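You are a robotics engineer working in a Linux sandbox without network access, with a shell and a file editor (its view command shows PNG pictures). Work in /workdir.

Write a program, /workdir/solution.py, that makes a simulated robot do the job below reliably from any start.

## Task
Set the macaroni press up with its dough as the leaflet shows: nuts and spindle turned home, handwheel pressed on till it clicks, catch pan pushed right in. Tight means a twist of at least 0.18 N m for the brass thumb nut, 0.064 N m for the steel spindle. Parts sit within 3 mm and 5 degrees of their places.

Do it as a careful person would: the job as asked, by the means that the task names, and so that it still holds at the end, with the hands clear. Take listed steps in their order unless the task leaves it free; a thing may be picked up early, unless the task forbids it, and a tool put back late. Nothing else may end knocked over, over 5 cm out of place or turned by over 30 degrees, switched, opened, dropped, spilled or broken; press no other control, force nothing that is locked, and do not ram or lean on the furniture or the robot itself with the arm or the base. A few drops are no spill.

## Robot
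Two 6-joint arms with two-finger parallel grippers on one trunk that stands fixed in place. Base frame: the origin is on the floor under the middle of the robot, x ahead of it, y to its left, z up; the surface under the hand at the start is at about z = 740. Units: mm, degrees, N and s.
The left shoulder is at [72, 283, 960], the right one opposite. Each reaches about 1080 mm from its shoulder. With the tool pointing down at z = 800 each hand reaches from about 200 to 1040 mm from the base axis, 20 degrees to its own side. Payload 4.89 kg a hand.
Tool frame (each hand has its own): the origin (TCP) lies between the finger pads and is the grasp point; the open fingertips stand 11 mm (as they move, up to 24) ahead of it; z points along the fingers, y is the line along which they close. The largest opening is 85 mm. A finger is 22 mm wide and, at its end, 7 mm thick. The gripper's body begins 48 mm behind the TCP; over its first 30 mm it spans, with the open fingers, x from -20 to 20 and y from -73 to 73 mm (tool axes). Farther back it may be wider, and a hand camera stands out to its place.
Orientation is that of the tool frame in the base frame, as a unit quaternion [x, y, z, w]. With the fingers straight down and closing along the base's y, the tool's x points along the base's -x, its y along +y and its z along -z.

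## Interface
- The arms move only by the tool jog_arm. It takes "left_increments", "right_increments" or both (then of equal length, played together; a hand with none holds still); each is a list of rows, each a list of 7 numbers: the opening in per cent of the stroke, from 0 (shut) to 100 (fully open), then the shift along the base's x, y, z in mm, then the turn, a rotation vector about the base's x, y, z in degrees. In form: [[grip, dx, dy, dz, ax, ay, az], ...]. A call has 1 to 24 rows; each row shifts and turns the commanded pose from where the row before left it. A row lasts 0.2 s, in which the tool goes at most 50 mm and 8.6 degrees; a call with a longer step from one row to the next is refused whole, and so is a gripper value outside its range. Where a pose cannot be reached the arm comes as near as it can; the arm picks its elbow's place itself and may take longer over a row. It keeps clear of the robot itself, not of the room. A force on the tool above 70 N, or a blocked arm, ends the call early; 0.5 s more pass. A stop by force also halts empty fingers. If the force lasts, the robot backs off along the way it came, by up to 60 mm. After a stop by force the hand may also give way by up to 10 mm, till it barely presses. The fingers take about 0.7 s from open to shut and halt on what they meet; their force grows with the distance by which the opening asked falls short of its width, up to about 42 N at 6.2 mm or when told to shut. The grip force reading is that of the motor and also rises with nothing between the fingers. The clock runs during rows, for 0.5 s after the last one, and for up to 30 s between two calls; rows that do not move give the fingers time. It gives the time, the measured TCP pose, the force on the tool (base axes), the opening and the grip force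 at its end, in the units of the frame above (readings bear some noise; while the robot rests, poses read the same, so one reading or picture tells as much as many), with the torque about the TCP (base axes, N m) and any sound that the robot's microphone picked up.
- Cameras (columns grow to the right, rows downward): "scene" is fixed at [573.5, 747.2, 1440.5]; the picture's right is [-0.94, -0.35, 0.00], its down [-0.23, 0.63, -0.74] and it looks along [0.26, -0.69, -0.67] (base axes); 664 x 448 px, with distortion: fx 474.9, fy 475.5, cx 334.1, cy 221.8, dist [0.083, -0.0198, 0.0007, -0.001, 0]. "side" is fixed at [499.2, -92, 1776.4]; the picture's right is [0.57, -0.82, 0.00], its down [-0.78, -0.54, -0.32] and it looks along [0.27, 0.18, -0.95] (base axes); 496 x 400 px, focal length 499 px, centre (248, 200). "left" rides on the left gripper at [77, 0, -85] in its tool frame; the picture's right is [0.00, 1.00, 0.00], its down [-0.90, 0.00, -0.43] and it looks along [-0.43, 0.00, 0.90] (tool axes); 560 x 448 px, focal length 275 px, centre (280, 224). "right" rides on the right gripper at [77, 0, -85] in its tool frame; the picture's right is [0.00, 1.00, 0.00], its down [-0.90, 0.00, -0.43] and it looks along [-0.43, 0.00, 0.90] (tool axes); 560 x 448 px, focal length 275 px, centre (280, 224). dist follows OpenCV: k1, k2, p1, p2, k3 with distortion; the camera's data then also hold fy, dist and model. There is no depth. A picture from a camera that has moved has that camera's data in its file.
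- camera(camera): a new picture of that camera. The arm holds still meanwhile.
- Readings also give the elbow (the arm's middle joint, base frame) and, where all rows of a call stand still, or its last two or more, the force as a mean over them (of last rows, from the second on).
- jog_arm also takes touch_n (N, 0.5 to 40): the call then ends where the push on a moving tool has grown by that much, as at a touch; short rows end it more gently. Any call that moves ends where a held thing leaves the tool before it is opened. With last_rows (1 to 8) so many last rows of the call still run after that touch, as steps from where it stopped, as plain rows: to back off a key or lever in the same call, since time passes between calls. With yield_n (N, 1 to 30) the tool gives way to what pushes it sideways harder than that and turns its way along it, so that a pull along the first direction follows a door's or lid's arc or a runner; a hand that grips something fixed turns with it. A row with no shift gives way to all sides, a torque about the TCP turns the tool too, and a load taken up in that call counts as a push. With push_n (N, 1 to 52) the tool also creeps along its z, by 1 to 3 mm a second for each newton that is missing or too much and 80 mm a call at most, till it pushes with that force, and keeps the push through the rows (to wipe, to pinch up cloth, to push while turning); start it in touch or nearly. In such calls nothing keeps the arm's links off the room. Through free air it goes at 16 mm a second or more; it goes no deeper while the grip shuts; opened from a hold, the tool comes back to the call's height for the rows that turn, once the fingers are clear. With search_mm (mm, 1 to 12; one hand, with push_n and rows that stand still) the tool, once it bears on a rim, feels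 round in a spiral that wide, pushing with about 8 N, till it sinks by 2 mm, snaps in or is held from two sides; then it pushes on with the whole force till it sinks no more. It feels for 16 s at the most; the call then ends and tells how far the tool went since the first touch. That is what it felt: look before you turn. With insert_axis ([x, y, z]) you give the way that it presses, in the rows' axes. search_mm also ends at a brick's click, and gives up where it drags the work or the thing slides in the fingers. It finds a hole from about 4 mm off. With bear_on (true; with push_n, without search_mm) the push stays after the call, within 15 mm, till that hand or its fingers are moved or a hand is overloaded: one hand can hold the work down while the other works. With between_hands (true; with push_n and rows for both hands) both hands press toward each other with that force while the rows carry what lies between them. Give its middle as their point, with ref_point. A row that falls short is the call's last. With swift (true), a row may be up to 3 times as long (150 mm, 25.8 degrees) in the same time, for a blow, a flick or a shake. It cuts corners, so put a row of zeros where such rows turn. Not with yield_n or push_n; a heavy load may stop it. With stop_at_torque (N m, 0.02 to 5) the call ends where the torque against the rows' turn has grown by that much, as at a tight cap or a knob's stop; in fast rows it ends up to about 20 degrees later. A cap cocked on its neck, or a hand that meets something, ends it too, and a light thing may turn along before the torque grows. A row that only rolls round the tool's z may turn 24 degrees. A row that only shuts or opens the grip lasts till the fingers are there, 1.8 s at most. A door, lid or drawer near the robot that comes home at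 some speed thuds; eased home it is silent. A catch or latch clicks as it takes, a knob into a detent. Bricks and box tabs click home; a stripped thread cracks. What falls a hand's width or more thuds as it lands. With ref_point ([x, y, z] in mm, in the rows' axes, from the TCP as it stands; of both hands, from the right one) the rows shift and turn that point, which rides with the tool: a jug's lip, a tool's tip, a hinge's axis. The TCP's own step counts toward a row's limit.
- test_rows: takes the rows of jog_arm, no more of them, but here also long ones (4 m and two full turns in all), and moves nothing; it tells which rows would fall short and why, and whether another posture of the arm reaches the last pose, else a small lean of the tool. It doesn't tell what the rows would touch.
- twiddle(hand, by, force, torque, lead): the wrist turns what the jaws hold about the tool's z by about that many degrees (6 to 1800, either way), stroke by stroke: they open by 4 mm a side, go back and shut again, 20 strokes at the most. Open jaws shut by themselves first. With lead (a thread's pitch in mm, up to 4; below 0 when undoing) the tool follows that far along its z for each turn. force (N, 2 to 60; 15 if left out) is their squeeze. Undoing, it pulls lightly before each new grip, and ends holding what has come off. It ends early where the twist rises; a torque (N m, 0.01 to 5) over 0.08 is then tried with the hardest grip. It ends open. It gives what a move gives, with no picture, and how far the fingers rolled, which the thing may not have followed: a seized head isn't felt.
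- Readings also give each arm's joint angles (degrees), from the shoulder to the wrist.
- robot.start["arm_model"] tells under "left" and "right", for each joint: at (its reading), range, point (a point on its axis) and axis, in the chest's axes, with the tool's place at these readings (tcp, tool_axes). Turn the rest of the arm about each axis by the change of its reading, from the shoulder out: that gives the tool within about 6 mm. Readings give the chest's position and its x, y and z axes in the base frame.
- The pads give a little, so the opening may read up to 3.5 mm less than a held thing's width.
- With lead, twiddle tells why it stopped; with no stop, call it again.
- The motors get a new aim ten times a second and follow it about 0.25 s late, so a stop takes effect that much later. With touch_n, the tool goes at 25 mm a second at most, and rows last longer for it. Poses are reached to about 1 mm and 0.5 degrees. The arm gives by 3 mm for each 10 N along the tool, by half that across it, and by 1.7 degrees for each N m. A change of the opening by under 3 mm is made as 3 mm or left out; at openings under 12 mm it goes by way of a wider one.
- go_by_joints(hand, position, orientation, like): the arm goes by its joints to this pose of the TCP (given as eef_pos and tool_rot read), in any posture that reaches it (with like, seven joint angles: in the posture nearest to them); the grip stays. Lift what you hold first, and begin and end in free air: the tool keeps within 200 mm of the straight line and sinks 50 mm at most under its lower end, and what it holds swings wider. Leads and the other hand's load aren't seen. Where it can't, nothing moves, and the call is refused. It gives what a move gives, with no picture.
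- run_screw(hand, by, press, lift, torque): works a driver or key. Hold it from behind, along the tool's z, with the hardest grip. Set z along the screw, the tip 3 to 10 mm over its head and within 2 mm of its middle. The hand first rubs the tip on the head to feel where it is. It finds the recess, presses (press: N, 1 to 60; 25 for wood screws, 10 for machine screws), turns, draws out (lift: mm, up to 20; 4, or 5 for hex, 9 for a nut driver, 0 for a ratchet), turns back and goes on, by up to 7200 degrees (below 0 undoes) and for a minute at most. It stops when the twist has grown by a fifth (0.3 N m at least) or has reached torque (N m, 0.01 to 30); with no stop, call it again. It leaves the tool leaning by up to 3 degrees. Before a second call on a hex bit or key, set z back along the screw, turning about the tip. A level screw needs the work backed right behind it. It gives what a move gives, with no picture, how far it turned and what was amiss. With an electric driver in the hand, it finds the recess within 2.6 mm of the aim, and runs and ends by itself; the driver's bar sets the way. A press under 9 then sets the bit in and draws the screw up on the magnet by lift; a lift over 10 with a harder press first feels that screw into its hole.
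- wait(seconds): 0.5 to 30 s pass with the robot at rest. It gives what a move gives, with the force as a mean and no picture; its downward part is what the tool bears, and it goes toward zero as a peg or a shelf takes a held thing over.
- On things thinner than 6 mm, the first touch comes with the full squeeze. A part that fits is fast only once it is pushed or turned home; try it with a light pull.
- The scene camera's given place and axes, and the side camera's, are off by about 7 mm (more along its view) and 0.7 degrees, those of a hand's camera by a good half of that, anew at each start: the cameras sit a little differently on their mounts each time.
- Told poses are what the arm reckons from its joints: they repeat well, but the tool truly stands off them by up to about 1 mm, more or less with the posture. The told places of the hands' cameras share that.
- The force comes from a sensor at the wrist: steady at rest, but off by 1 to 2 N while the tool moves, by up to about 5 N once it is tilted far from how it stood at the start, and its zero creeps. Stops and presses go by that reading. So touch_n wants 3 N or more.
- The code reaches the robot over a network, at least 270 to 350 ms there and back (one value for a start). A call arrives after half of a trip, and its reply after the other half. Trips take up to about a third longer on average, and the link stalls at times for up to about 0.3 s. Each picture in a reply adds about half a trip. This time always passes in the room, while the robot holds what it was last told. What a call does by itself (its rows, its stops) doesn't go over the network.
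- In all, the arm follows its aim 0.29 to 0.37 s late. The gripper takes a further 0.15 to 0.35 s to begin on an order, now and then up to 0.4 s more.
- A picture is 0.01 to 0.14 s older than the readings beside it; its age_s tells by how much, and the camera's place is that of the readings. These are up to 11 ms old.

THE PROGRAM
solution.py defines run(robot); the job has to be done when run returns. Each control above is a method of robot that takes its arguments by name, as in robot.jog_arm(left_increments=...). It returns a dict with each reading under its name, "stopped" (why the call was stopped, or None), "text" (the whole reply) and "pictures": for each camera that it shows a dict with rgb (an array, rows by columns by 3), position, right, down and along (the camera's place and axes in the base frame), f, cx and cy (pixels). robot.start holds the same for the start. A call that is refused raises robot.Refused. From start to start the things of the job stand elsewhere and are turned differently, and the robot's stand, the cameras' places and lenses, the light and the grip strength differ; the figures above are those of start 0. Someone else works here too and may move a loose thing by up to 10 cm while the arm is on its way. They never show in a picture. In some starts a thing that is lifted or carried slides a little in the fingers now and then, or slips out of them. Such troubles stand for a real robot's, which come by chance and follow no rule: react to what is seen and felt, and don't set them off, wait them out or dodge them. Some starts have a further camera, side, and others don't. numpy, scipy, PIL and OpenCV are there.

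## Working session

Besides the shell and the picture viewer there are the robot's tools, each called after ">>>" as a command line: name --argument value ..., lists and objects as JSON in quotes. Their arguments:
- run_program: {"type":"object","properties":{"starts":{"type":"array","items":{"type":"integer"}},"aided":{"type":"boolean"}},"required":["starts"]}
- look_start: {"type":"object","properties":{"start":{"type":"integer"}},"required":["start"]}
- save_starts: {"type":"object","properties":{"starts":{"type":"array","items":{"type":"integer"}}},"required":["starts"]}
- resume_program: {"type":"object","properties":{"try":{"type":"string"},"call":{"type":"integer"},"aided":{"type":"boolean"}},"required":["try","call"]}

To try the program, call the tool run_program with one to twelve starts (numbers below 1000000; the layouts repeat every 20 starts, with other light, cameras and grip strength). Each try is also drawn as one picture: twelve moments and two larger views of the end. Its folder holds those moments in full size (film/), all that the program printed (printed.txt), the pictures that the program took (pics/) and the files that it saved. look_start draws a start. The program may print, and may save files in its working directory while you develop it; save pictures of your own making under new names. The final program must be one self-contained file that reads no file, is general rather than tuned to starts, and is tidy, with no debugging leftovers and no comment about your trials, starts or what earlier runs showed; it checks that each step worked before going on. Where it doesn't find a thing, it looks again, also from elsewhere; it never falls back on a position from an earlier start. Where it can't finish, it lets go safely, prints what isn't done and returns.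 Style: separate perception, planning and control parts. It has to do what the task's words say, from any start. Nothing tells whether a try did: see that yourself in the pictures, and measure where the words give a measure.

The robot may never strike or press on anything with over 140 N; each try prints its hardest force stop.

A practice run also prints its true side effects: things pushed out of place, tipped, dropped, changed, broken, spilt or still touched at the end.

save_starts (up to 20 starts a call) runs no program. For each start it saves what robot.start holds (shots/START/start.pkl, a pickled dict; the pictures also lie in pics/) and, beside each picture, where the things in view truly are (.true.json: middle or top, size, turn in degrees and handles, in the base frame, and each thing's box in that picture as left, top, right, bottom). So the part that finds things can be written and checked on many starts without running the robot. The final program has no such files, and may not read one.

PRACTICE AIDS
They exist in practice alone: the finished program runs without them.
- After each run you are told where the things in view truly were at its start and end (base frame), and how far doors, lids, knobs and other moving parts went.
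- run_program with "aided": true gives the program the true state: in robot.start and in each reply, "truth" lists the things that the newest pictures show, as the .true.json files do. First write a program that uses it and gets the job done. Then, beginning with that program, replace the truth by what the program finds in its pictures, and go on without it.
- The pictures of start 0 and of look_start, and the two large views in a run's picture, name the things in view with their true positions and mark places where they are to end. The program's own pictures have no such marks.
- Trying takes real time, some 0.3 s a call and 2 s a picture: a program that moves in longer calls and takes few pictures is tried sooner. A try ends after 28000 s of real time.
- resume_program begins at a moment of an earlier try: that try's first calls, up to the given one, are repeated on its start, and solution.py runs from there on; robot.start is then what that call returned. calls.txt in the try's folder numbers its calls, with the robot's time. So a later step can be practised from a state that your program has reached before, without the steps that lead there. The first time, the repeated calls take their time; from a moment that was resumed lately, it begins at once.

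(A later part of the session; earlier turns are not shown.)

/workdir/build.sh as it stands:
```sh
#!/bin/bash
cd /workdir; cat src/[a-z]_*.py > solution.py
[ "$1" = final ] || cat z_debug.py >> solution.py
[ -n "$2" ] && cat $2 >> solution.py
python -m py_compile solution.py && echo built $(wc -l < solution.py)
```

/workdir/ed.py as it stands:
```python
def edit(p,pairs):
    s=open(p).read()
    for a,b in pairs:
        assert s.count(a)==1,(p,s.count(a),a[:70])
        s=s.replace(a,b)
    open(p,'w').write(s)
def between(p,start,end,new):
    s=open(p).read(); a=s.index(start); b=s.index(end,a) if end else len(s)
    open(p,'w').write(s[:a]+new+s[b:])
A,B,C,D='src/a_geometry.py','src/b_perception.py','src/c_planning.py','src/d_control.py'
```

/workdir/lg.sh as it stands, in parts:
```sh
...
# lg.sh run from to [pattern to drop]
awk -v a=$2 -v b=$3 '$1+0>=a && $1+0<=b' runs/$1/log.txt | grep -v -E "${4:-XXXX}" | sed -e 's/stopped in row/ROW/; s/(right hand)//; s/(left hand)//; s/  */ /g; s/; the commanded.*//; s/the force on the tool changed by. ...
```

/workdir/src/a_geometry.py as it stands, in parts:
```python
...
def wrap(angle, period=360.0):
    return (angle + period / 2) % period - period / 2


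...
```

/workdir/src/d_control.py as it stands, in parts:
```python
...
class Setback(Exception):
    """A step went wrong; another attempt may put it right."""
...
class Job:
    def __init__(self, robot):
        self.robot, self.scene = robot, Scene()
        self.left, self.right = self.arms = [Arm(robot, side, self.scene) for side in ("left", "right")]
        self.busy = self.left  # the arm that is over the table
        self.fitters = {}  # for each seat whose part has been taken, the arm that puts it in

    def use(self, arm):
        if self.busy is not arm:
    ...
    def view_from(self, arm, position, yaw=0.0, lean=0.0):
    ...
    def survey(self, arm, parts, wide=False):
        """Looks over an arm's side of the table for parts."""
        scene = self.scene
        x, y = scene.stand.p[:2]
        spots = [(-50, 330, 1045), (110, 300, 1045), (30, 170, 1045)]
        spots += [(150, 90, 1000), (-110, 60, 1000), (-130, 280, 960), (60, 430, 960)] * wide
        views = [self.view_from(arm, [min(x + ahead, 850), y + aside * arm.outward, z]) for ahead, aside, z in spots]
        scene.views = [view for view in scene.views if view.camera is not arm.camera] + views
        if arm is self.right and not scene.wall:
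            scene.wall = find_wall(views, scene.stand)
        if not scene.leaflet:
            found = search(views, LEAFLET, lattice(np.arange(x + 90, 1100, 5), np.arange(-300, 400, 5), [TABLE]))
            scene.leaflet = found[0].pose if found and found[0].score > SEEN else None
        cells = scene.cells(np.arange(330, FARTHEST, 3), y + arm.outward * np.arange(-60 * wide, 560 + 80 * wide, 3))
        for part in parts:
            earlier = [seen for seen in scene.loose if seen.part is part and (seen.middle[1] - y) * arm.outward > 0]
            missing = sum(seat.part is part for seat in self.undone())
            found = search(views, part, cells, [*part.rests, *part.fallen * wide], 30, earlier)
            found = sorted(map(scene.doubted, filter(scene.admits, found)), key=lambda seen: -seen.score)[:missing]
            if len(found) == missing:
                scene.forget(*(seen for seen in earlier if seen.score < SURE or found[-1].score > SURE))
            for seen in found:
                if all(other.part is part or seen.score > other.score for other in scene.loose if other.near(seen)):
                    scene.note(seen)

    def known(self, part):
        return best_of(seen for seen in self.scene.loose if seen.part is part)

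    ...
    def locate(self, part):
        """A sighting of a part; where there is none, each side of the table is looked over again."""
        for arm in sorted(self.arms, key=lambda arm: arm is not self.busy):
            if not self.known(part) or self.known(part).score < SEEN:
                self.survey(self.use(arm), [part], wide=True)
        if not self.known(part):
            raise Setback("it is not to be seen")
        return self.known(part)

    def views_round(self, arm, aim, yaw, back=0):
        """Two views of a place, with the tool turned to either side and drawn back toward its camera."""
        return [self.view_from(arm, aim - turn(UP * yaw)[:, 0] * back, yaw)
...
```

```bash
cd /workdir && grep -h -E "DROP| wall " runs/040_*/log.txt | sed 's/  */ /g' | cut -c1-150; grep -c "stopped" runs/040_*/log.txt; grep -h "stopped" runs/040_*/log.txt | grep -v touch_n | cut -c1-200; cp -r src src_v10
```

```text
 32.2 wall [996.6 -1.6 739.9] y-0 t0.0
 115.1 DROP handwheel [ 952.6 -186. 795.1] y-180 t138.3 [(947, -187, 753, -77, 0)] 996.5891966292321
 235.5 DROP handwheel [ 932.2 -303. 801.6] y-180 t133.3 [(956, -283, 754, -132, 4)] 996.5891966292321
 401.9 DROP nut [ 946.3 -192.2 794. ] y180 t133.9 [(552, -159, 752, -113, 51), (941, -176, 748, 174, 0)] 996.5891966292321
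 447.8 DROP nut [ 920.1 -180.8 898.5] y135 t179.6 [(552, -159, 752, -113, 51), (911, -186, 753, 122, 90)] 996.5891966292321
 729.6 DROP plunger [944.5 448.6 794.4] y180 t141.4 [(962, 448, 754, -96, 0)] 996.5891966292321
 876.0 DROP plunger [937. 506.4 795.1] y180 t144.7 [(955, 507, 754, -63, 0)] 996.5891966292321
 32.6 wall [1048.5 -45. 740.7] y-0 t0.0
 115.2 DROP handwheel [ 994.6 -271.1 795.1] y180 t144.6 [(1014, -273, 753, 146, 0)] 1048.544271681208
 241.1 DROP handwheel [ 987.8 -327.2 794.9] y-180 t135.8 [(1006, -328, 753, 158, 0)] 1048.544271681208
 409.1 DROP nut [ 992.9 -292.6 794.5] y-180 t137.5 [(1036, -340, 750, 137, 16), (603, -308, 757, -174, 0)] 1048.544271681208
 593.5 DROP nut [ 992. -365.7 794.6] y180 t144.0 [(794, -443, 774, 137, 0), (1036, -372, 755, -35, 126)] 1048.544271681208
 896.0 DROP plunger [979.4 446.7 795.9] y180 t142.1 [(1009, 448, 754, -92, 0)] 1048.544271681208
1041.9 DROP plunger [982.9 472.6 794.6] y-180 t138.3 [(1015, 473, 754, -48, 0)] 1048.544271681208
 32.4 wall [1051.8 12.7 740.7] y-0 t0.0
 114.9 DROP handwheel [ 994.6 -217.1 796. ] y-180 t135.0 [(1001, -217, 758, 69, 44)] 1051.7989671120347
 270.2 DROP handwheel [ 987.9 -175.1 795.7] y180 t141.4 [(1018, -194, 758, 30, 42)] 1051.7989671120347
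 519.5 DROP nut [1007. -193.4 794.8] y-180 t135.6 [(637, -181, 757, 2, 0), (1000, -153, 753, 170, 90)] 1051.7989671120347
 703.4 DROP nut [ 985.3 -264. 795. ] y180 t142.9 [(637, -181, 757, 2, 0), (1034, -288, 748, -56, 180)] 1051.7989671120347
 949.6 DROP plunger [997.6 483.2 795.6] y179 t134.6 [(1023, 493, 754, 39, 0)] 1051.7989671120347
1095.9 DROP plunger [985. 521.9 793.6] y-180 t132.7 [(1005, 524, 754, 75, 0)] 1051.7989671120347
 33.7 wall [1098.1 -10.9 740.5] y-0 t0.0
 118.9 DROP handwheel [1044.3 -375.9 796.1] y180 t135.3 [(1066, -381, 753, -21, 0)] 1098.076034588399
 248.4 DROP handwheel [1051.4 -251. 795. ] y180 t140.0 [(1062, -251, 753, -52, 0)] 1098.076034588399
 421.1 DROP nut [1041.8 -373.4 795.6] y180 t141.1 [(1059, -352, 753, -150, 90), (660, -343, 757, 177, 0)] 1098.076034588399
 540.9 DROP nut [1042.7 -321.6 795.4] y-180 t142.6 [(1046, -286, 753, -170, 90), (660, -343, 757, 177, 0)] 1098.076034588399
 709.0 DROP plunger [1038.3 446. 795.1] y180 t142.9 [(1054, 439, 754, -88, 0)] 1098.076034588399
 852.0 DROP plunger [1044.4 466.1 793.9] y-180 t138.9 [(1054, 464, 754, -63, 0)] 1098.076034588399
runs/040_start301/log.txt:11
runs/040_start307/log.txt:11
runs/040_start313/log.txt:12
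runs/040_start317/log.txt:9
 446.2   jog r n28  p[ 920.1 -180.7  899. ] roll52 w0.0/0 ff44.8 F[-0.2  0.1 -0.7] Mz0.0 stopped in row 5 (right hand): the held thing left the tool; the commanded pose is now the measured one 
 446.2 == drop: stopped in row 5 (right hand): the held thing left the tool; the commanded pose is now the measured one
 368.9   jog r n6  p[1013.1 -204.5  802.9] roll34 w44.4/0 ff0.0 F[-0.2 -1.   0.2] Mz0.03 stopped in row 6 (right hand): the held thing left the tool; the commanded pose is now the measured one 
 368.9 == handwheel: stopped in row 6 (right hand): the held thing left the tool; the commanded pose is now the measured one
```

```bash
cd /workdir && n=$(grep -n "== barrel: done" runs/039_start330/log.txt | cut -d: -f1); m=$(grep -n "== dough centred" runs/039_start330/log.txt | cut -d: -f1); sed -n "$n,${m}p" runs/039_start330/log.txt | grep -E "==|recognise|grasp|held|offset|/4[0-9] " | sed 's/  */ /g' | cut -c1-130
```

```text
 168.3 == barrel: done
 177.8 recognise dough [25, 26] 0.62 ev73 t90 [469.8 225.5 764.1] []
 193.3 recognise dough [25, 26, 27, 28] 0.66 ev174 t90 [469.8 225.5 764.3] []
 193.3 grasp 0.87 grip (0, 0, 27.5) lean 45 spare 20 [479.1 228.5 773.4] y169 t133.1
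 212.8 jog l n1 p[479.6 228.9 773.7] roll8 w46.8/44 ff0.2 F[2.1 0.6 1.3] Mz0.01 stopped in row 1 (left hand): the held thing left 
 214.1 jog l n1 p[479.6 228.9 773.7] roll8 w44.3/44 ff0.9 F[2. 0.5 0.8] Mz0.0 
 215.3 jog l n1 p[479.6 228.9 773.7] roll8 w44.3/44 ff0.9 F[1.9 0.4 0.9] Mz-0.01 
 216.5 jog l n1 p[479.6 228.9 773.7] roll8 w44.3/44 ff0.5 F[2.1 0.6 1.2] Mz0.0 
 216.5 == dough: it gives way in the fingers
 217.9 jog l n2 p[479.6 228.9 773.7] roll8 w44.3/44 ff0.4 F[1.9 0.5 0.8] Mz0.01 
 232.9 recognise dough [30, 31] 0.61 ev78 t97 [469.9 225.8 763.2] []
 248.5 recognise dough [30, 31, 32, 33] 0.57 ev123 t90 [469.6 225.9 763.9] []
 248.5 grasp 1.78 grip (0, 0, 27.5) lean -75 spare 20 [466.2 225.7 776.7] y-177 t165.0
 271.3 jog l n1 p[466.6 225.9 777.3] roll-14 w42.8/42 ff1.6 F[0. 0.3 1.3] Mz0.0 
 272.6 jog l n1 p[466.6 225.9 777.3] roll-14 w42.8/42 ff1.6 F[0.1 0.3 1. ] Mz0.0 
 273.8 jog l n1 p[466.6 225.9 777.3] roll-14 w42.8/42 ff1.7 F[0.4 0.4 1. ] Mz-0.01 
 275.1 jog l n1 p[466.6 225.9 777.3] roll-14 w42.8/42 ff1.6 F[0.2 0.1 1. ] Mz0.01 
 277.3 jog l n6 p[466.3 226.1 802.2] roll-14 w42.8/42 ff1.5 F[ 0.5 0.2 -1. ] Mz-0.01 
 281.5 jog l n15 p[471.3 300.2 815.8] roll1 w42.8/42 ff1.7 F[ 1.3 0.2 -0.3] Mz0.03 
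 281.5 held dough 0.72 [-0.84 0.09 2.16 0. 4.23 0.01] at [466.1 300.5 802.4] t46 []
 284.0 jog l n4 p[469.1 301. 812. ] roll2 w42.8/42 ff1.5 F[ 1.6 -0.1 -0.5] Mz0.02 
 287.6 jog l n13 {'touch_n': 3} p[469.5 300.4 786. ] roll1 w42.8/42 ff1.8 F[ 1.1 -0.3 0.6] Mz0.01 
 289.0 jog l n2 p[469.4 300.4 786. ] roll1 w42.8/42 ff1.3 F[ 1.1 -0.3 0.6] Mz0.01 
 301.5 recognise dough [36, 37] 0.51 ev44 t90 [442.8 301.2 763.9] []
 317.6 recognise dough [36, 37, 38, 39] 0.58 ev132 t90 [443. 301.5 763.8] []
 317.6 grasp 0.80 grip (0, 0, 27.5) lean 45 spare 20 [452.4 301.4 773.2] y179 t135.0
 336.1 jog l n1 p[452. 301.4 773.7] roll1 w44.0/44 ff1.1 F[ 2.2 -0.1 0.5] Mz0.03 
 337.4 jog l n1 p[452. 301.4 773.7] roll1 w44.3/44 ff0.9 F[2.5 0. 0.9] Mz0.04 
 338.6 jog l n1 p[452. 301.4 773.7] roll1 w44.3/44 ff0.4 F[2.4 0. 0.8] Mz0.03 
 339.8 jog l n1 p[452. 301.4 773.7] roll1 w44.3/44 ff1.0 F[ 2.2 -0.1 0.8] Mz0.02 
 339.8 == dough: it gives way in the fingers
 341.2 jog l n2 p[452. 301.4 773.7] roll1 w44.3/44 ff1.2 F[2.4 0.2 1.1] Mz0.06 
 375.3 recognise dough [44, 45] 0.60 ev77 t97 [443.6 302.1 762.6] []
 391.2 recognise dough [44, 45, 46, 47] 0.57 ev120 t90 [443. 302. 763.9] []
 391.2 grasp 1.71 grip (0, 0, 27.5) lean -45 spare 20 [452.4 304.3 773. ] y-15 t133.1
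 410.9 jog l n1 p[453. 304.2 773.8] roll-165 w42.8/42 ff1.0 F[ 2.8 -0.3 2. ] Mz-0.06 
 412.1 jog l n1 p[453. 304.2 773.8] roll-165 w42.8/42 ff1.6 F[2.7 0. 2.2] Mz-0.03 
 413.4 jog l n1 p[453. 304.2 773.8] roll-165 w42.8/42 ff1.6 F[2.6 0. 2.3] Mz-0.04 
 414.6 jog l n1 p[453. 304.2 773.8] roll-165 w42.8/42 ff2.0 F[2.7 0.1 2. ] Mz-0.03 
 416.8 jog l n6 p[452.6 304.2 798.1] roll-165 w42.8/42 ff1.9 F[ 1.9 -0.1 -0.4] Mz-0.06 
 425.3 jog l n31 p[519.5 330.5 808.3] roll10 w42.8/42 ff1.6 F[ 2.3 0. -0.7] Mz0.11 
 425.3 held dough 0.60 [0. 0. 0. 0. 0. 0.] at [509.7 333.3 797.9] t0 []
 427.8 jog l n4 p[519.9 331.6 801.3] roll11 w42.8/42 ff1.5 F[ 2.2 -0.2 -0.9] Mz0.07 
 431.6 jog l n13 {'touch_n': 3} p[520.3 331.9 778. ] roll11 w42.8/42 ff1.9 F[ 2.5 -0.1 0.7] Mz0.09 stopped in row 13 (left hand): 
 444.5 recognise dough [50, 51] 0.59 ev73 t0 [511.1 334.5 767.5] []
 444.5 grasp 0.00 grip (0, 0, 41) lean 0 spare 20 [511.1 334.5 794.5] y-180 t180.0
 456.7 jog l n1 p[511.1 334.6 793.5] roll6 w44.3/44 ff0.7 F[ 0.3 -0.4 0.4] Mz0.0 
 458.0 jog l n1 p[511.1 334.6 793.5] roll6 w44.3/44 ff0.7 F[ 0.6 -0.5 0.4] Mz0.0 
 459.2 jog l n1 p[511.1 334.6 793.5] roll6 w44.3/44 ff0.7 F[ 0.4 -0.5 0.5] Mz0.01 
 460.4 jog l n1 p[511.1 334.6 793.5] roll6 w44.3/44 ff0.3 F[ 0.5 -0.3 0.4] Mz0.0 
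 460.4 == dough: it gives way in the fingers
 461.9 jog l n2 p[511.1 334.6 793.5] roll6 w44.3/44 ff0.8 F[ 0.6 -0.3 0.3] Mz0.01 
 475.8 recognise dough [53, 54] 0.62 ev80 t0 [511.2 335.2 767.5] []
 475.8 grasp 0.03 grip (0, 0, 41) lean 0 spare 20 [511.2 335.2 794.5] y-90 t180.0
 488.3 jog l n1 p[511.1 334.6 794.1] roll-84 w43.7/44 ff2.3 F[ 0.5 -0.3 0.7] Mz0.01 
 489.6 jog l n1 p[511.1 334.6 794.1] roll-84 w43.7/44 ff2.2 F[ 0.5 -0.2 0.5] Mz0.02 
 490.8 jog l n1 p[511.1 334.6 794.1] roll-84 w43.7/44 ff2.0 F[ 0.4 -0.1 0.7] Mz0.02 
 492.0 jog l n1 p[511.1 334.6 794.1] roll-84 w43.7/44 ff1.6 F[ 0.3 -0.2 0.7] Mz0.02 
 494.2 jog l n6 p[510.7 334.5 819.2] roll-84 w43.7/44 ff1.3 F[ 0.5 -0.1 -0.9] Mz0.0 
 501.9 jog l n27 p[ 632.5 -103.4 1001.4] roll-18 w43.7/44 ff2.0 F[ 0.7 0.1 -1.1] Mz0.01 
 501.9 held dough 0.54 [0. 0. 0. 0. 0. 0.] at [ 633.2 -103.8 974.5] t0 []
 505.3 jog l n7 p[ 633.1 -104. 949.4] roll-18 w43.7/44 ff1.5 F[ 0.4 -0.3 -0.9] Mz0.02 
 505.3 held dough 0.58 [0. 0. 0. 0. 0. 0.] at [ 634. -104.4 922.2] t0 []
 507.9 jog l n3 p[ 633.1 -104.1 947.6] roll-18 w43.7/44 ff1.6 F[ 0.9 -0.3 -1. ] Mz0.01 
 512.7 jog l n19 {'touch_n': 3} p[ 633.2 -104.8 911.6] roll-18 w43.7/44 ff1.3 F[ 0.3 -0.1 -0.8] Mz0.02 
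 514.1 jog l n2 p[ 633.2 -104.8 911.7] roll-18 w43.7/44 ff2.0 F[ 0.4 -0.1 -0.6] Mz0.02 
 520.0 == dough: done
 523.2 dough offset [-1.9 -0.2] |1.9| barrel [ 0.1 -0.2] [] [] []
 523.2 == dough centred: done
```

```bash
cd /workdir && for f in runs/0[23]*/log.txt runs/04*/log.txt; do n=$(grep -c "not to be seen" $f); [ $n -gt 0 ] && echo $f $n $(grep "not to be seen" $f | head -1 | cut -c1-60) $(grep -c "given up" $f); done; echo; cat runs/03[2-9]*/log.txt runs/040*/log.txt | grep "==" | grep -v done | sed -e 's/^ *[0-9.]* == //; s/stopped in row [0-9]* ([a-z]* hand)//; s/; the commanded.*//' | sed 's/^[a-z ]*: *//' | sort | uniq -c | sort -rn | head -30
```

```text
runs/027_start120/log.txt 2 1000.4 == spindle: it is not to be seen 0
runs/027_start131/log.txt 1 780.3 == spindle: it is not to be seen 1
runs/028_start140/log.txt 3 345.9 == spindle: its holder is not to be seen 1
runs/028_start142/log.txt 33 648.5 == spindle: its holder is not to be seen 1
runs/028_start145/log.txt 6 202.9 == spindle: its holder is not to be seen 1
runs/028_start146/log.txt 9 200.6 == spindle: its holder is not to be seen 1
runs/028_start154/log.txt 3 398.3 == spindle: its holder is not to be seen 1
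runs/029_start160/log.txt 1 1144.2 == spindle: it is not to be seen 1
runs/034_start258/log.txt 1 1852.6 == pan: it is not to be seen 0
runs/035_start258/log.txt 3 3222.9 == spindle: its holder is not to be seen 1
runs/035_start262/log.txt 3 241.9 == die: it is not to be seen 0
runs/035_start277/log.txt 5 1241.5 == spindle: it is not to be seen 1
runs/036_start297/log.txt 1 1880.9 == nut: it is not to be seen 1
runs/039_start337/log.txt 12 1377.0 == handwheel: it is not to be seen 1

     84 it is not where it was
     63 forced drop
     54 : the held thing left the tool
     27 the fingers met something
     25 it gives way in the fingers
     22 it is not to be seen
     20 the fingers missed it
     18 it does not go into its holder
     16 it is not right in
     14 it was moved
     13 the stand is not where it was
      4 it slipped out
      4 Not in place: spindle, handwheel, pan
      4 104.70588235294117 is not a number from 0 to 100
      3 there is no room to take it
      3 its holder is not to be seen
      3 dough: given up
      3 Not in place: dough, plunger, bridge, nut, nut, spindle, handwheel, pan
      2 spindle: given up
      2 pan laid ready: given up
      2 die: given up
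      2 Not in place: die, barrel, dough, plunger, bridge, nut, nut, spindle, handwheel, pan
      1 pan: given up
      1 it meets the press
      1 it does not go in
      1 handwheel: given up
      1 a pose is out of reach
      1 TEST: nut: given up
      1 Not in place: pan
      1 Not in place: handwheel, pan
```

```bash
cd /workdir && python - <<'E'
from ed import *
edit(D,[
('''        self.fitters = {}  # for each seat whose part has been taken, the arm that puts it in
''','''        self.fitters = {}  # for each seat whose part has been taken, the arm that puts it in
        self.survey_yaw = 0  # changes as long as a part stays lost, so that the table is seen from other sides
'''),
('''        views = [self.view_from(arm, [min(x + ahead, 850), y + aside * arm.outward, z]) for ahead, aside, z in spots]
''','''        views = [self.view_from(arm, [min(x + ahead, 850), y + aside * arm.outward, z], self.survey_yaw)
                 for ahead, aside, z in spots]
'''),
('''        if not self.known(part):
            raise Setback("it is not to be seen")
        return self.known(part)
''','''        if not self.known(part):
            self.survey_yaw = wrap(self.survey_yaw + 80, 240)
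            raise Setback("it is not to be seen")
        self.survey_yaw = 0
        return self.known(part)
'''),
])
E
./build.sh debug; awk 'length>120' src/*.py
```

```text
built 2110
```

>>> run_program --starts '[340,341,342,343,344,345,346,347,348,349]'

```text
start 340: the program ran to its end; ended at 1053 s after 422 calls; force stops 0; side effects: none; picture: runs/041_start340/film.png
truly, at the start (base frame, mm): red press stand middle [702.0, 12.0, 837.0], turned -82.0 degrees; brass macaroni die middle [622.0, 345.0, 757.0], turned 104.0 degrees; steel barrel middle [848.0, 215.0, 786.0], turned -46.0 degrees; pasta dough middle [698.0, 353.0, 776.0], turned -169.0 degrees; white plunger middle [612.0, 240.0, 761.0], turned 141.0 degrees; red press bridge middle [640.0, -209.0, 756.0], turned -88.0 degrees; steel catch pan middle [797.0, 312.0, 759.0], turned -90.0 degrees; brass thumb nut middle [729.0, -139.0, 757.0], turned -78.0 degrees; brass thumb nut middle [739.0, -235.0, 757.0], turned -106.0 degrees; steel spindle middle [811.0, -260.0, 792.0], turned -88.0 degrees; black handwheel middle [863.0, -163.0, 757.0], turned 84.0 degrees; dough board middle [740.0, 260.0, 744.0], turned -90.0 degrees; fittings board middle [730.0, -207.0, 759.0], turned -88.0 degrees; blue t-shirt middle [748.0, 604.0, 784.0], its own corners (two of the hem, then the upper outer ends) [[859.0, 608.0, 743.0], [745.0, 605.0, 741.0], [848.0, 675.0, 741.0], [823.0, 545.0, 741.0]], the middle of its top edge [625.0, 636.0, 743.0], 12% lying open
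truly, at the end (base frame, mm): red press stand middle [703.0, 12.0, 837.0], turned -82.0 degrees; brass macaroni die middle [723.0, 15.0, 814.0], turned 27.0 degrees; steel barrel middle [722.0, 15.0, 847.0], turned -113.0 degrees; pasta dough middle [721.0, 15.0, 849.0], turned 136.0 degrees; white plunger middle [721.0, 16.0, 891.0], turned 91.0 degrees; red press bridge middle [723.0, 14.0, 915.0], turned -82.0 degrees; steel catch pan middle [705.0, 12.0, 764.0], turned -83.0 degrees; brass thumb nut middle [713.0, 78.0, 930.0], turned -12.0 degrees; brass thumb nut middle [731.0, -49.0, 930.0], turned 27.0 degrees; steel spindle middle [723.0, 15.0, 950.0], turned -101.0 degrees; black handwheel middle [723.0, 15.0, 995.0], turned 104.0 degrees; red napkin middle [719.0, -509.0, 758.0], its own corners [[714.0, -594.0, 741.0], [632.0, -475.0, 741.0], [662.0, -463.0, 741.0], [818.0, -476.0, 741.0]], 29% lying open; blue t-shirt middle [748.0, 604.0, 784.0], its own corners (two of the hem, then the upper outer ends) [[859.0, 608.0, 743.0], [745.0, 605.0, 741.0], [848.0, 675.0, 741.0], [823.0, 545.0, 741.0]], the middle of its top edge [625.0, 636.0, 743.0], 12% lying open

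start 341: the program ran to its end; ended at 1236 s after 502 calls; force stops 0; side effects: none; picture: runs/041_start341/film.png
truly, at the start (base frame, mm): red press stand middle [593.0, -23.0, 837.0], turned -7.0 degrees; brass macaroni die middle [491.0, 165.0, 757.0], turned 83.0 degrees; steel barrel middle [668.0, 176.0, 786.0], turned -95.0 degrees; pasta dough middle [494.0, 260.0, 776.0], turned 179.0 degrees; white plunger middle [586.0, 184.0, 763.0], turned -95.0 degrees; red press bridge middle [501.0, -274.0, 756.0], turned -78.0 degrees; steel catch pan middle [637.0, 291.0, 759.0], turned 49.0 degrees; brass thumb nut middle [551.0, -159.0, 752.0], turned -114.0 degrees; brass thumb nut middle [552.0, -280.0, 757.0], turned 72.0 degrees; steel spindle middle [679.0, -293.0, 792.0], turned -78.0 degrees; black handwheel middle [669.0, -216.0, 762.0], turned 43.0 degrees; fittings board middle [589.0, -256.0, 759.0], turned -78.0 degrees; dough board middle [588.0, 229.0, 744.0], turned -95.0 degrees; blue t-shirt middle [598.0, 554.0, 784.0], its own corners (two of the hem, then the upper outer ends) [[709.0, 558.0, 743.0], [595.0, 555.0, 741.0], [698.0, 625.0, 741.0], [673.0, 495.0, 741.0]], the middle of its top edge [475.0, 586.0, 743.0], 12% lying open; press leaflet middle [849.0, 148.0, 873.0], turned -96.0 degrees; red napkin middle [569.0, -559.0, 758.0], its own corners [[564.0, -644.0, 741.0], [482.0, -525.0, 741.0], [512.0, -513.0, 741.0], [668.0, -526.0, 741.0]], 29% lying open
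truly, at the end (base frame, mm): red press stand middle [594.0, -23.0, 837.0], turned -7.0 degrees; brass macaroni die middle [596.0, -4.0, 814.0], turned -8.0 degrees; steel barrel middle [596.0, -4.0, 847.0], turned -102.0 degrees; pasta dough middle [597.0, -4.0, 849.0], turned -89.0 degrees; white plunger middle [597.0, -4.0, 891.0], turned -107.0 degrees; red press bridge middle [596.0, -3.0, 915.0], turned -7.0 degrees; steel catch pan middle [593.0, -20.0, 764.0], turned -7.0 degrees; brass thumb nut middle [660.0, -11.0, 930.0], turned -131.0 degrees; brass thumb nut middle [533.0, 5.0, 930.0], turned -173.0 degrees; steel spindle middle [596.0, -3.0, 950.0], turned -150.0 degrees; black handwheel middle [596.0, -3.0, 995.0], turned 96.0 degrees; blue t-shirt middle [598.0, 554.0, 784.0], its own corners (two of the hem, then the upper outer ends) [[709.0, 558.0, 743.0], [595.0, 555.0, 741.0], [698.0, 625.0, 741.0], [673.0, 495.0, 741.0]], the middle of its top edge [475.0, 586.0, 743.0], 12% lying open; red napkin middle [569.0, -559.0, 758.0], its own corners [[564.0, -644.0, 741.0], [482.0, -525.0, 741.0], [512.0, -513.0, 741.0], [668.0, -526.0, 741.0]], 29% lying open; fittings board middle [589.0, -256.0, 759.0], turned -78.0 degrees; dough board middle [588.0, 229.0, 744.0], turned -95.0 degrees
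dough: stopped in row 5 (left hand): the held thing left the tool; the commanded pose is now the measured one
dough: stopped in row 7 (left hand): the held thing left the tool; the commanded pose is now the measured one

start 342: the program ran to its end; ended at 968 s after 383 calls; force stops 0; side effects: none; picture: runs/041_start342/film.png
truly, at the start (base frame, mm): red press stand middle [683.0, -131.0, 837.0], turned -164.0 degrees; brass macaroni die middle [592.0, 73.0, 757.0], turned -154.0 degrees; steel barrel middle [791.0, 34.0, 786.0], turned -137.0 degrees; pasta dough middle [649.0, 177.0, 776.0], turned -48.0 degrees; white plunger middle [701.0, 64.0, 763.0], turned -86.0 degrees; red press bridge middle [580.0, -352.0, 756.0], turned 87.0 degrees; steel catch pan middle [764.0, 200.0, 759.0], turned -101.0 degrees; brass thumb nut middle [677.0, -273.0, 757.0], turned -127.0 degrees; brass thumb nut middle [667.0, -424.0, 757.0], turned 137.0 degrees; steel spindle middle [759.0, -413.0, 792.0], turned -89.0 degrees; black handwheel middle [777.0, -342.0, 762.0], turned 97.0 degrees; dough board middle [696.0, 108.0, 744.0], turned -86.0 degrees; fittings board middle [677.0, -360.0, 759.0], turned -89.0 degrees; blue t-shirt middle [697.0, 455.0, 784.0], its own corners (two of the hem, then the upper outer ends) [[809.0, 458.0, 743.0], [695.0, 455.0, 741.0], [797.0, 526.0, 741.0], [773.0, 395.0, 741.0]], the middle of its top edge [574.0, 486.0, 743.0], 12% lying open; press leaflet middle [958.0, 92.0, 873.0], turned -87.0 degrees; sauce ramekin middle [788.0, -413.0, 1450.0], turned -90.0 degrees
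truly, at the end (base frame, mm): red press stand middle [682.0, -132.0, 837.0], turned -164.0 degrees; brass macaroni die middle [688.0, -150.0, 814.0], turned -152.0 degrees; steel barrel middle [688.0, -151.0, 847.0], turned -121.0 degrees; pasta dough middle [690.0, -151.0, 849.0], turned -47.0 degrees; white plunger middle [688.0, -150.0, 891.0], turned -100.0 degrees; red press bridge middle [687.0, -151.0, 915.0], turned -164.0 degrees; steel catch pan middle [683.0, -134.0, 764.0], turned -162.0 degrees; brass thumb nut middle [749.0, -133.0, 930.0], turned -70.0 degrees; brass thumb nut middle [627.0, -169.0, 930.0], turned -100.0 degrees; steel spindle middle [687.0, -151.0, 950.0], turned -134.0 degrees; black handwheel middle [687.0, -151.0, 995.0], turned 82.0 degrees; blue t-shirt middle [697.0, 455.0, 784.0], its own corners (two of the hem, then the upper outer ends) [[809.0, 458.0, 743.0], [695.0, 455.0, 741.0], [797.0, 526.0, 741.0], [773.0, 395.0, 741.0]], the middle of its top edge [574.0, 486.0, 743.0], 12% lying open; fittings board middle [677.0, -360.0, 759.0], turned -89.0 degrees; red napkin middle [669.0, -658.0, 758.0], its own corners [[664.0, -743.0, 741.0], [583.0, -625.0, 741.0], [612.0, -613.0, 741.0], [769.0, -625.0, 741.0]], 29% lying open

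start 343: the program ran to its end; ended at 1133 s after 609 calls; force stops 0; side effects: none; picture: runs/041_start343/film.png
truly, at the start (base frame, mm): red press stand middle [708.0, -25.0, 837.0], turned 31.0 degrees; brass macaroni die middle [567.0, 200.0, 756.0], turned 88.0 degrees; steel barrel middle [775.0, 165.0, 786.0], turned -90.0 degrees; pasta dough middle [610.0, 300.0, 776.0], turned -74.0 degrees; white plunger middle [692.0, 165.0, 763.0], turned -90.0 degrees; red press bridge middle [596.0, -250.0, 756.0], turned 83.0 degrees; steel catch pan middle [763.0, 309.0, 758.0], turned 75.0 degrees; brass thumb nut middle [660.0, -186.0, 757.0], turned 26.0 degrees; brass thumb nut middle [694.0, -342.0, 757.0], turned -87.0 degrees; steel spindle middle [770.0, -315.0, 792.0], turned -90.0 degrees; black handwheel middle [787.0, -252.0, 762.0], turned 105.0 degrees; fittings board middle [690.0, -260.0, 759.0], turned -90.0 degrees; dough board middle [690.0, 210.0, 744.0], turned -90.0 degrees; red napkin middle [669.0, -559.0, 758.0], its own corners [[664.0, -644.0, 741.0], [582.0, -525.0, 741.0], [612.0, -513.0, 741.0], [768.0, -526.0, 741.0]], 29% lying open
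truly, at the end (base frame, mm): red press stand middle [708.0, -25.0, 837.0], turned 31.0 degrees; brass macaroni die middle [698.0, -8.0, 814.0], turned 63.0 degrees; steel barrel middle [698.0, -9.0, 847.0], turned -59.0 degrees; pasta dough middle [527.0, 122.0, 767.0], turned -146.0 degrees; white plunger middle [693.0, 176.0, 763.0], turned -86.0 degrees; red press bridge middle [596.0, -250.0, 756.0], turned 83.0 degrees; steel catch pan middle [763.0, 309.0, 758.0], turned 75.0 degrees; brass thumb nut middle [660.0, -186.0, 757.0], turned 26.0 degrees; brass thumb nut middle [694.0, -342.0, 757.0], turned -87.0 degrees; steel spindle middle [770.0, -315.0, 792.0], turned -90.0 degrees; black handwheel middle [787.0, -252.0, 762.0], turned 105.0 degrees; dough board middle [690.0, 210.0, 744.0], turned -90.0 degrees; blue t-shirt middle [698.0, 554.0, 784.0], its own corners (two of the hem, then the upper outer ends) [[809.0, 558.0, 743.0], [695.0, 555.0, 741.0], [798.0, 625.0, 741.0], [773.0, 495.0, 741.0]], the middle of its top edge [575.0, 586.0, 743.0], 12% lying open
dough: it slipped out
dough: it is not where it was
dough: it is not to be seen
dough: the fingers met something
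dough: the fingers met something
dough: the fingers met something
dough: the fingers met something
dough: the fingers met something
dough: the fingers met something
dough: the fingers met something
dough: it is not where it was
dough: it is not where it was
dough: it is not to be seen
dough: it is not where it was
press: dough: given up
Not in place: dough, plunger, bridge, nut, nut, spindle, handwheel, pan

start 344: the program ran to its end; ended at 1279 s after 508 calls; force stops 0; side effects: none; picture: runs/041_start344/film.png
truly, at the start (base frame, mm): red press stand middle [653.0, 44.0, 837.0], turned -97.0 degrees; brass macaroni die middle [610.0, 215.0, 757.0], turned -90.0 degrees; steel barrel middle [798.0, 233.0, 786.0], turned 90.0 degrees; pasta dough middle [655.0, 413.0, 764.0], turned -7.0 degrees; white plunger middle [692.0, 215.0, 763.0], turned -90.0 degrees; red press bridge middle [562.0, -217.0, 755.0], turned 138.0 degrees; steel catch pan middle [790.0, 372.0, 756.0], turned 180.0 degrees; brass thumb nut middle [697.0, -165.0, 757.0], turned 37.0 degrees; brass thumb nut middle [680.0, -280.0, 757.0], turned 21.0 degrees; steel spindle middle [770.0, -265.0, 792.0], turned -90.0 degrees; black handwheel middle [780.0, -117.0, 762.0], turned -173.0 degrees; dough board middle [690.0, 260.0, 744.0], turned -90.0 degrees; press leaflet middle [969.0, 229.0, 873.0], turned -86.0 degrees; blue t-shirt middle [698.0, 604.0, 784.0], its own corners (two of the hem, then the upper outer ends) [[809.0, 608.0, 743.0], [695.0, 605.0, 741.0], [798.0, 675.0, 741.0], [773.0, 545.0, 741.0]], the middle of its top edge [575.0, 636.0, 743.0], 12% lying open; fittings board middle [690.0, -210.0, 759.0], turned -90.0 degrees
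truly, at the end (base frame, mm): red press stand middle [653.0, 44.0, 837.0], turned -97.0 degrees; brass macaroni die middle [673.0, 41.0, 814.0], turned -126.0 degrees; steel barrel middle [674.0, 42.0, 847.0], turned 9.0 degrees; pasta dough middle [671.0, 42.0, 849.0], turned 9.0 degrees; white plunger middle [673.0, 42.0, 891.0], turned -127.0 degrees; red press bridge middle [673.0, 42.0, 915.0], turned -96.0 degrees; steel catch pan middle [656.0, 45.0, 764.0], turned -97.0 degrees; brass thumb nut middle [665.0, -22.0, 930.0], turned 140.0 degrees; brass thumb nut middle [680.0, 105.0, 930.0], turned -163.0 degrees; steel spindle middle [673.0, 42.0, 950.0], turned -121.0 degrees; black handwheel middle [673.0, 42.0, 995.0], turned -165.0 degrees; red napkin middle [669.0, -509.0, 758.0], its own corners [[664.0, -594.0, 741.0], [582.0, -475.0, 741.0], [612.0, -463.0, 741.0], [768.0, -476.0, 741.0]], 29% lying open; blue t-shirt middle [698.0, 604.0, 785.0], its own corners (two of the hem, then the upper outer ends) [[809.0, 608.0, 743.0], [695.0, 605.0, 741.0], [798.0, 675.0, 741.0], [773.0, 545.0, 741.0]], the middle of its top edge [575.0, 636.0, 743.0], 12% lying open; dough board middle [690.0, 260.0, 744.0], turned -90.0 degrees; fittings board middle [690.0, -210.0, 759.0], turned -90.0 degrees
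dough: stopped in row 18 (left hand): the held thing left the tool; the commanded pose is now the measured one
nut: stopped in row 18 (right hand): the held thing left the tool; the commanded pose is now the measured one
nut: stopped in row 5 (right hand): the held thing left the tool; the commanded pose is now the measured one

start 345: the program ran to its end; ended at 1151 s after 450 calls; force stops 0; side effects: none; picture: runs/041_start345/film.png
truly, at the start (base frame, mm): red press stand middle [678.0, 22.0, 837.0], turned 173.0 degrees; brass macaroni die middle [510.0, 188.0, 755.0], turned -119.0 degrees; steel barrel middle [744.0, 217.0, 786.0], turned 134.0 degrees; pasta dough middle [541.0, 414.0, 764.0], turned 2.0 degrees; white plunger middle [638.0, 214.0, 763.0], turned -90.0 degrees; red press bridge middle [536.0, -168.0, 756.0], turned -79.0 degrees; steel catch pan middle [673.0, 363.0, 757.0], turned -103.0 degrees; brass thumb nut middle [631.0, -141.0, 757.0], turned -176.0 degrees; brass thumb nut middle [599.0, -296.0, 757.0], turned -27.0 degrees; steel spindle middle [718.0, -279.0, 792.0], turned -94.0 degrees; black handwheel middle [763.0, -171.0, 762.0], turned -63.0 degrees; fittings board middle [641.0, -219.0, 759.0], turned -94.0 degrees; dough board middle [636.0, 259.0, 744.0], turned -90.0 degrees; blue t-shirt middle [648.0, 604.0, 784.0], its own corners (two of the hem, then the upper outer ends) [[759.0, 608.0, 743.0], [645.0, 605.0, 741.0], [748.0, 675.0, 741.0], [723.0, 545.0, 741.0]], the middle of its top edge [525.0, 636.0, 743.0], 12% lying open; red napkin middle [619.0, -509.0, 758.0], its own corners [[614.0, -594.0, 741.0], [532.0, -475.0, 741.0], [562.0, -463.0, 741.0], [718.0, -476.0, 741.0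]], 29% lying open
truly, at the end (base frame, mm): red press stand middle [678.0, 22.0, 837.0], turned 173.0 degrees; brass macaroni die middle [675.0, 2.0, 814.0], turned 171.0 degrees; steel barrel middle [675.0, 2.0, 847.0], turned 127.0 degrees; pasta dough middle [675.0, 1.0, 849.0], turned -17.0 degrees; white plunger middle [675.0, 1.0, 891.0], turned -112.0 degrees; red press bridge middle [676.0, 1.0, 915.0], turned -7.0 degrees; steel catch pan middle [679.0, 19.0, 764.0], turned 173.0 degrees; brass thumb nut middle [612.0, 10.0, 930.0], turned -59.0 degrees; brass thumb nut middle [739.0, -6.0, 930.0], turned 89.0 degrees; steel spindle middle [676.0, 1.0, 950.0], turned -151.0 degrees; black handwheel middle [676.0, 1.0, 995.0], turned -56.0 degrees; red napkin middle [619.0, -509.0, 758.0], its own corners [[614.0, -594.0, 741.0], [532.0, -475.0, 741.0], [562.0, -463.0, 741.0], [718.0, -476.0, 741.0]], 29% lying open; blue t-shirt middle [648.0, 604.0, 784.0], its own corners (two of the hem, then the upper outer ends) [[759.0, 608.0, 743.0], [645.0, 605.0, 741.0], [748.0, 675.0, 741.0], [723.0, 545.0, 741.0]], the middle of its top edge [525.0, 636.0, 743.0], 12% lying open; dough board middle [636.0, 259.0, 744.0], turned -90.0 degrees; fittings board middle [641.0, -219.0, 759.0], turned -94.0 degrees
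pan: it was moved

start 346: the program ran to its end; ended at 1131 s after 445 calls; force stops 0; side effects: none; picture: runs/041_start346/film.png
truly, at the start (base frame, mm): red press stand middle [638.0, -129.0, 837.0], turned 177.0 degrees; brass macaroni die middle [521.0, 73.0, 757.0], turned 28.0 degrees; steel barrel middle [756.0, 32.0, 784.0], turned 26.0 degrees; pasta dough middle [522.0, 266.0, 764.0], turned -155.0 degrees; white plunger middle [636.0, 35.0, 763.0], turned -75.0 degrees; red press bridge middle [548.0, -369.0, 756.0], turned -82.0 degrees; steel catch pan middle [744.0, 206.0, 759.0], turned 3.0 degrees; brass thumb nut middle [631.0, -276.0, 757.0], turned -16.0 degrees; brass thumb nut middle [627.0, -399.0, 757.0], turned -82.0 degrees; steel spindle middle [723.0, -401.0, 792.0], turned -82.0 degrees; black handwheel middle [736.0, -326.0, 762.0], turned 145.0 degrees; dough board middle [640.0, 110.0, 744.0], turned -90.0 degrees; fittings board middle [637.0, -357.0, 759.0], turned -82.0 degrees; press leaflet middle [916.0, 84.0, 873.0], turned -89.0 degrees; blue t-shirt middle [648.0, 454.0, 784.0], its own corners (two of the hem, then the upper outer ends) [[759.0, 458.0, 743.0], [645.0, 455.0, 741.0], [748.0, 525.0, 741.0], [723.0, 395.0, 741.0]], the middle of its top edge [525.0, 486.0, 743.0], 12% lying open; pasta board middle [860.0, -525.0, 1430.0], turned -90.0 degrees
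truly, at the end (base frame, mm): red press stand middle [638.0, -129.0, 837.0], turned 177.0 degrees; brass macaroni die middle [636.0, -149.0, 814.0], turned 15.0 degrees; steel barrel middle [636.0, -149.0, 847.0], turned 50.0 degrees; pasta dough middle [638.0, -150.0, 849.0], turned -145.0 degrees; white plunger middle [637.0, -150.0, 891.0], turned -83.0 degrees; red press bridge middle [637.0, -149.0, 915.0], turned -3.0 degrees; steel catch pan middle [638.0, -131.0, 764.0], turned 178.0 degrees; brass thumb nut middle [701.0, -152.0, 930.0], turned 38.0 degrees; brass thumb nut middle [573.0, -146.0, 930.0], turned 54.0 degrees; steel spindle middle [637.0, -149.0, 950.0], turned -149.0 degrees; black handwheel middle [637.0, -149.0, 995.0], turned 124.0 degrees; blue t-shirt middle [648.0, 454.0, 784.0], its own corners (two of the hem, then the upper outer ends) [[759.0, 458.0, 743.0], [645.0, 455.0, 741.0], [748.0, 525.0, 741.0], [723.0, 395.0, 741.0]], the middle of its top edge [525.0, 486.0, 743.0], 12% lying open; fittings board middle [637.0, -357.0, 759.0], turned -82.0 degrees; red napkin middle [619.0, -659.0, 758.0], its own corners [[614.0, -744.0, 741.0], [532.0, -625.0, 741.0], [562.0, -613.0, 741.0], [718.0, -626.0, 741.0]], 29% lying open

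start 347: the program ran to its end; ended at 1095 s after 440 calls; force stops 0; side effects: none; picture: runs/041_start347/film.png
truly, at the start (base frame, mm): red press stand middle [597.0, -29.0, 837.0], turned -149.0 degrees; brass macaroni die middle [522.0, 177.0, 756.0], turned -124.0 degrees; steel barrel middle [730.0, 165.0, 786.0], turned -93.0 degrees; pasta dough middle [507.0, 311.0, 771.0], turned 2.0 degrees; white plunger middle [595.0, 261.0, 763.0], turned -93.0 degrees; red press bridge middle [544.0, -262.0, 756.0], turned -90.0 degrees; steel catch pan middle [690.0, 268.0, 759.0], turned -93.0 degrees; brass thumb nut middle [650.0, -263.0, 757.0], turned 178.0 degrees; brass thumb nut middle [603.0, -308.0, 757.0], turned -174.0 degrees; steel spindle middle [713.0, -317.0, 792.0], turned -90.0 degrees; black handwheel middle [732.0, -226.0, 762.0], turned 151.0 degrees; blue t-shirt middle [648.0, 554.0, 784.0], its own corners (two of the hem, then the upper outer ends) [[759.0, 558.0, 743.0], [645.0, 555.0, 741.0], [748.0, 625.0, 741.0], [723.0, 495.0, 741.0]], the middle of its top edge [525.0, 586.0, 743.0], 12% lying open; dough board middle [647.0, 215.0, 744.0], turned -93.0 degrees; fittings board middle [634.0, -262.0, 759.0], turned -90.0 degrees; press leaflet middle [912.0, 142.0, 873.0], turned -86.0 degrees; sauce ramekin middle [738.0, -313.0, 1450.0], turned -90.0 degrees
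truly, at the end (base frame, mm): red press stand middle [597.0, -29.0, 837.0], turned -149.0 degrees; brass macaroni die middle [607.0, -46.0, 814.0], turned -152.0 degrees; steel barrel middle [606.0, -46.0, 847.0], turned -63.0 degrees; pasta dough middle [608.0, -46.0, 849.0], turned 19.0 degrees; white plunger middle [607.0, -46.0, 891.0], turned -107.0 degrees; red press bridge middle [607.0, -46.0, 915.0], turned -149.0 degrees; steel catch pan middle [598.0, -32.0, 764.0], turned -149.0 degrees; brass thumb nut middle [552.0, -78.0, 930.0], turned -43.0 degrees; brass thumb nut middle [662.0, -13.0, 930.0], turned -49.0 degrees; steel spindle middle [607.0, -46.0, 950.0], turned -119.0 degrees; black handwheel middle [607.0, -46.0, 995.0], turned 150.0 degrees; blue t-shirt middle [648.0, 554.0, 784.0], its own corners (two of the hem, then the upper outer ends) [[759.0, 558.0, 743.0], [645.0, 555.0, 741.0], [748.0, 625.0, 741.0], [723.0, 495.0, 741.0]], the middle of its top edge [525.0, 586.0, 743.0], 12% lying open; red napkin middle [619.0, -559.0, 758.0], its own corners [[614.0, -644.0, 741.0], [532.0, -525.0, 741.0], [562.0, -513.0, 741.0], [718.0, -526.0, 741.0]], 29% lying open; fittings board middle [634.0, -262.0, 759.0], turned -90.0 degrees; dough board middle [647.0, 215.0, 744.0], turned -93.0 degrees

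start 348: the program ran to its end; ended at 1086 s after 408 calls; force stops 0; side effects: none; picture: runs/041_start348/film.png
truly, at the start (base frame, mm): red press stand middle [702.0, 19.0, 837.0], turned 95.0 degrees; brass macaroni die middle [561.0, 186.0, 757.0], turned 73.0 degrees; steel barrel middle [740.0, 199.0, 786.0], turned 77.0 degrees; pasta dough middle [526.0, 294.0, 776.0], turned -47.0 degrees; white plunger middle [664.0, 183.0, 763.0], turned -87.0 degrees; red press bridge middle [550.0, -210.0, 756.0], turned -90.0 degrees; steel catch pan middle [680.0, 360.0, 759.0], turned 173.0 degrees; brass thumb nut middle [630.0, -132.0, 757.0], turned -10.0 degrees; brass thumb nut middle [631.0, -338.0, 748.0], turned 57.0 degrees; steel spindle middle [720.0, -265.0, 792.0], turned -90.0 degrees; black handwheel middle [704.0, -195.0, 762.0], turned 29.0 degrees; fittings board middle [640.0, -210.0, 759.0], turned -90.0 degrees; dough board middle [640.0, 260.0, 744.0], turned -90.0 degrees; press leaflet middle [910.0, 238.0, 873.0], turned -91.0 degrees; red napkin middle [619.0, -509.0, 758.0], its own corners [[614.0, -594.0, 741.0], [532.0, -475.0, 741.0], [562.0, -463.0, 741.0], [718.0, -476.0, 741.0]], 29% lying open; blue t-shirt middle [648.0, 604.0, 784.0], its own corners (two of the hem, then the upper outer ends) [[759.0, 608.0, 743.0], [645.0, 605.0, 741.0], [748.0, 675.0, 741.0], [723.0, 545.0, 741.0]], the middle of its top edge [525.0, 636.0, 743.0], 12% lying open
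truly, at the end (base frame, mm): red press stand middle [701.0, 19.0, 837.0], turned 95.0 degrees; brass macaroni die middle [681.0, 18.0, 814.0], turned 63.0 degrees; steel barrel middle [681.0, 17.0, 847.0], turned 7.0 degrees; pasta dough middle [680.0, 19.0, 849.0], turned -42.0 degrees; white plunger middle [681.0, 18.0, 891.0], turned -97.0 degrees; red press bridge middle [682.0, 17.0, 915.0], turned 95.0 degrees; steel catch pan middle [698.0, 20.0, 764.0], turned 95.0 degrees; brass thumb nut middle [687.0, -46.0, 930.0], turned 65.0 degrees; brass thumb nut middle [676.0, 81.0, 930.0], turned -138.0 degrees; steel spindle middle [682.0, 17.0, 950.0], turned -111.0 degrees; black handwheel middle [682.0, 17.0, 995.0], turned 79.0 degrees; red napkin middle [619.0, -509.0, 758.0], its own corners [[614.0, -594.0, 741.0], [532.0, -475.0, 741.0], [562.0, -463.0, 741.0], [718.0, -476.0, 741.0]], 29% lying open; blue t-shirt middle [648.0, 604.0, 784.0], its own corners (two of the hem, then the upper outer ends) [[759.0, 608.0, 743.0], [645.0, 605.0, 741.0], [748.0, 675.0, 741.0], [723.0, 545.0, 741.0]], the middle of its top edge [525.0, 636.0, 743.0], 12% lying open; dough board middle [640.0, 260.0, 744.0], turned -90.0 degrees; fittings board middle [640.0, -210.0, 759.0], turned -90.0 degrees
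dough: it gives way in the fingers
pan: the fingers met something

start 349: the program ran to its end; ended at 1221 s after 481 calls; force stops 0; side effects: none; picture: runs/041_start349/film.png
truly, at the start (base frame, mm): red press stand middle [640.0, 25.0, 837.0], turned -90.0 degrees; brass macaroni die middle [551.0, 278.0, 757.0], turned 141.0 degrees; steel barrel middle [754.0, 173.0, 783.0], turned -163.0 degrees; pasta dough middle [560.0, 412.0, 764.0], turned 155.0 degrees; white plunger middle [642.0, 215.0, 763.0], turned -90.0 degrees; red press bridge middle [521.0, -180.0, 756.0], turned 126.0 degrees; steel catch pan middle [723.0, 330.0, 759.0], turned -73.0 degrees; brass thumb nut middle [692.0, -222.0, 757.0], turned -152.0 degrees; brass thumb nut middle [628.0, -303.0, 757.0], turned 0.0 degrees; steel spindle middle [723.0, -273.0, 792.0], turned -87.0 degrees; black handwheel middle [772.0, -154.0, 758.0], turned 32.0 degrees; fittings board middle [640.0, -222.0, 759.0], turned -87.0 degrees; dough board middle [640.0, 260.0, 744.0], turned -90.0 degrees; press leaflet middle [919.0, 187.0, 873.0], turned -93.0 degrees; red napkin middle [619.0, -509.0, 758.0], its own corners [[614.0, -594.0, 741.0], [532.0, -475.0, 741.0], [562.0, -463.0, 741.0], [718.0, -476.0, 741.0]], 29% lying open
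truly, at the end (base frame, mm): red press stand middle [640.0, 25.0, 837.0], turned -90.0 degrees; brass macaroni die middle [660.0, 24.0, 814.0], turned 81.0 degrees; steel barrel middle [660.0, 25.0, 847.0], turned 137.0 degrees; pasta dough middle [660.0, 25.0, 849.0], turned 22.0 degrees; white plunger middle [660.0, 25.0, 891.0], turned -134.0 degrees; red press bridge middle [660.0, 24.0, 915.0], turned -90.0 degrees; steel catch pan middle [643.0, 24.0, 764.0], turned -91.0 degrees; brass thumb nut middle [660.0, -39.0, 930.0], turned 20.0 degrees; brass thumb nut middle [660.0, 89.0, 930.0], turned 125.0 degrees; steel spindle middle [660.0, 24.0, 950.0], turned -113.0 degrees; black handwheel middle [660.0, 24.0, 995.0], turned 130.0 degrees; red napkin middle [619.0, -509.0, 758.0], its own corners [[614.0, -594.0, 741.0], [532.0, -475.0, 741.0], [562.0, -463.0, 741.0], [718.0, -476.0, 741.0]], 29% lying open; blue t-shirt middle [648.0, 604.0, 784.0], its own corners (two of the hem, then the upper outer ends) [[759.0, 608.0, 743.0], [645.0, 605.0, 741.0], [748.0, 675.0, 741.0], [723.0, 545.0, 741.0]], the middle of its top edge [525.0, 636.0, 743.0], 12% lying open; dough board middle [640.0, 260.0, 744.0], turned -90.0 degrees; fittings board middle [640.0, -222.0, 759.0], turned -87.0 degrees
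dough: it gives way in the fingers
dough: it gives way in the fingers
```

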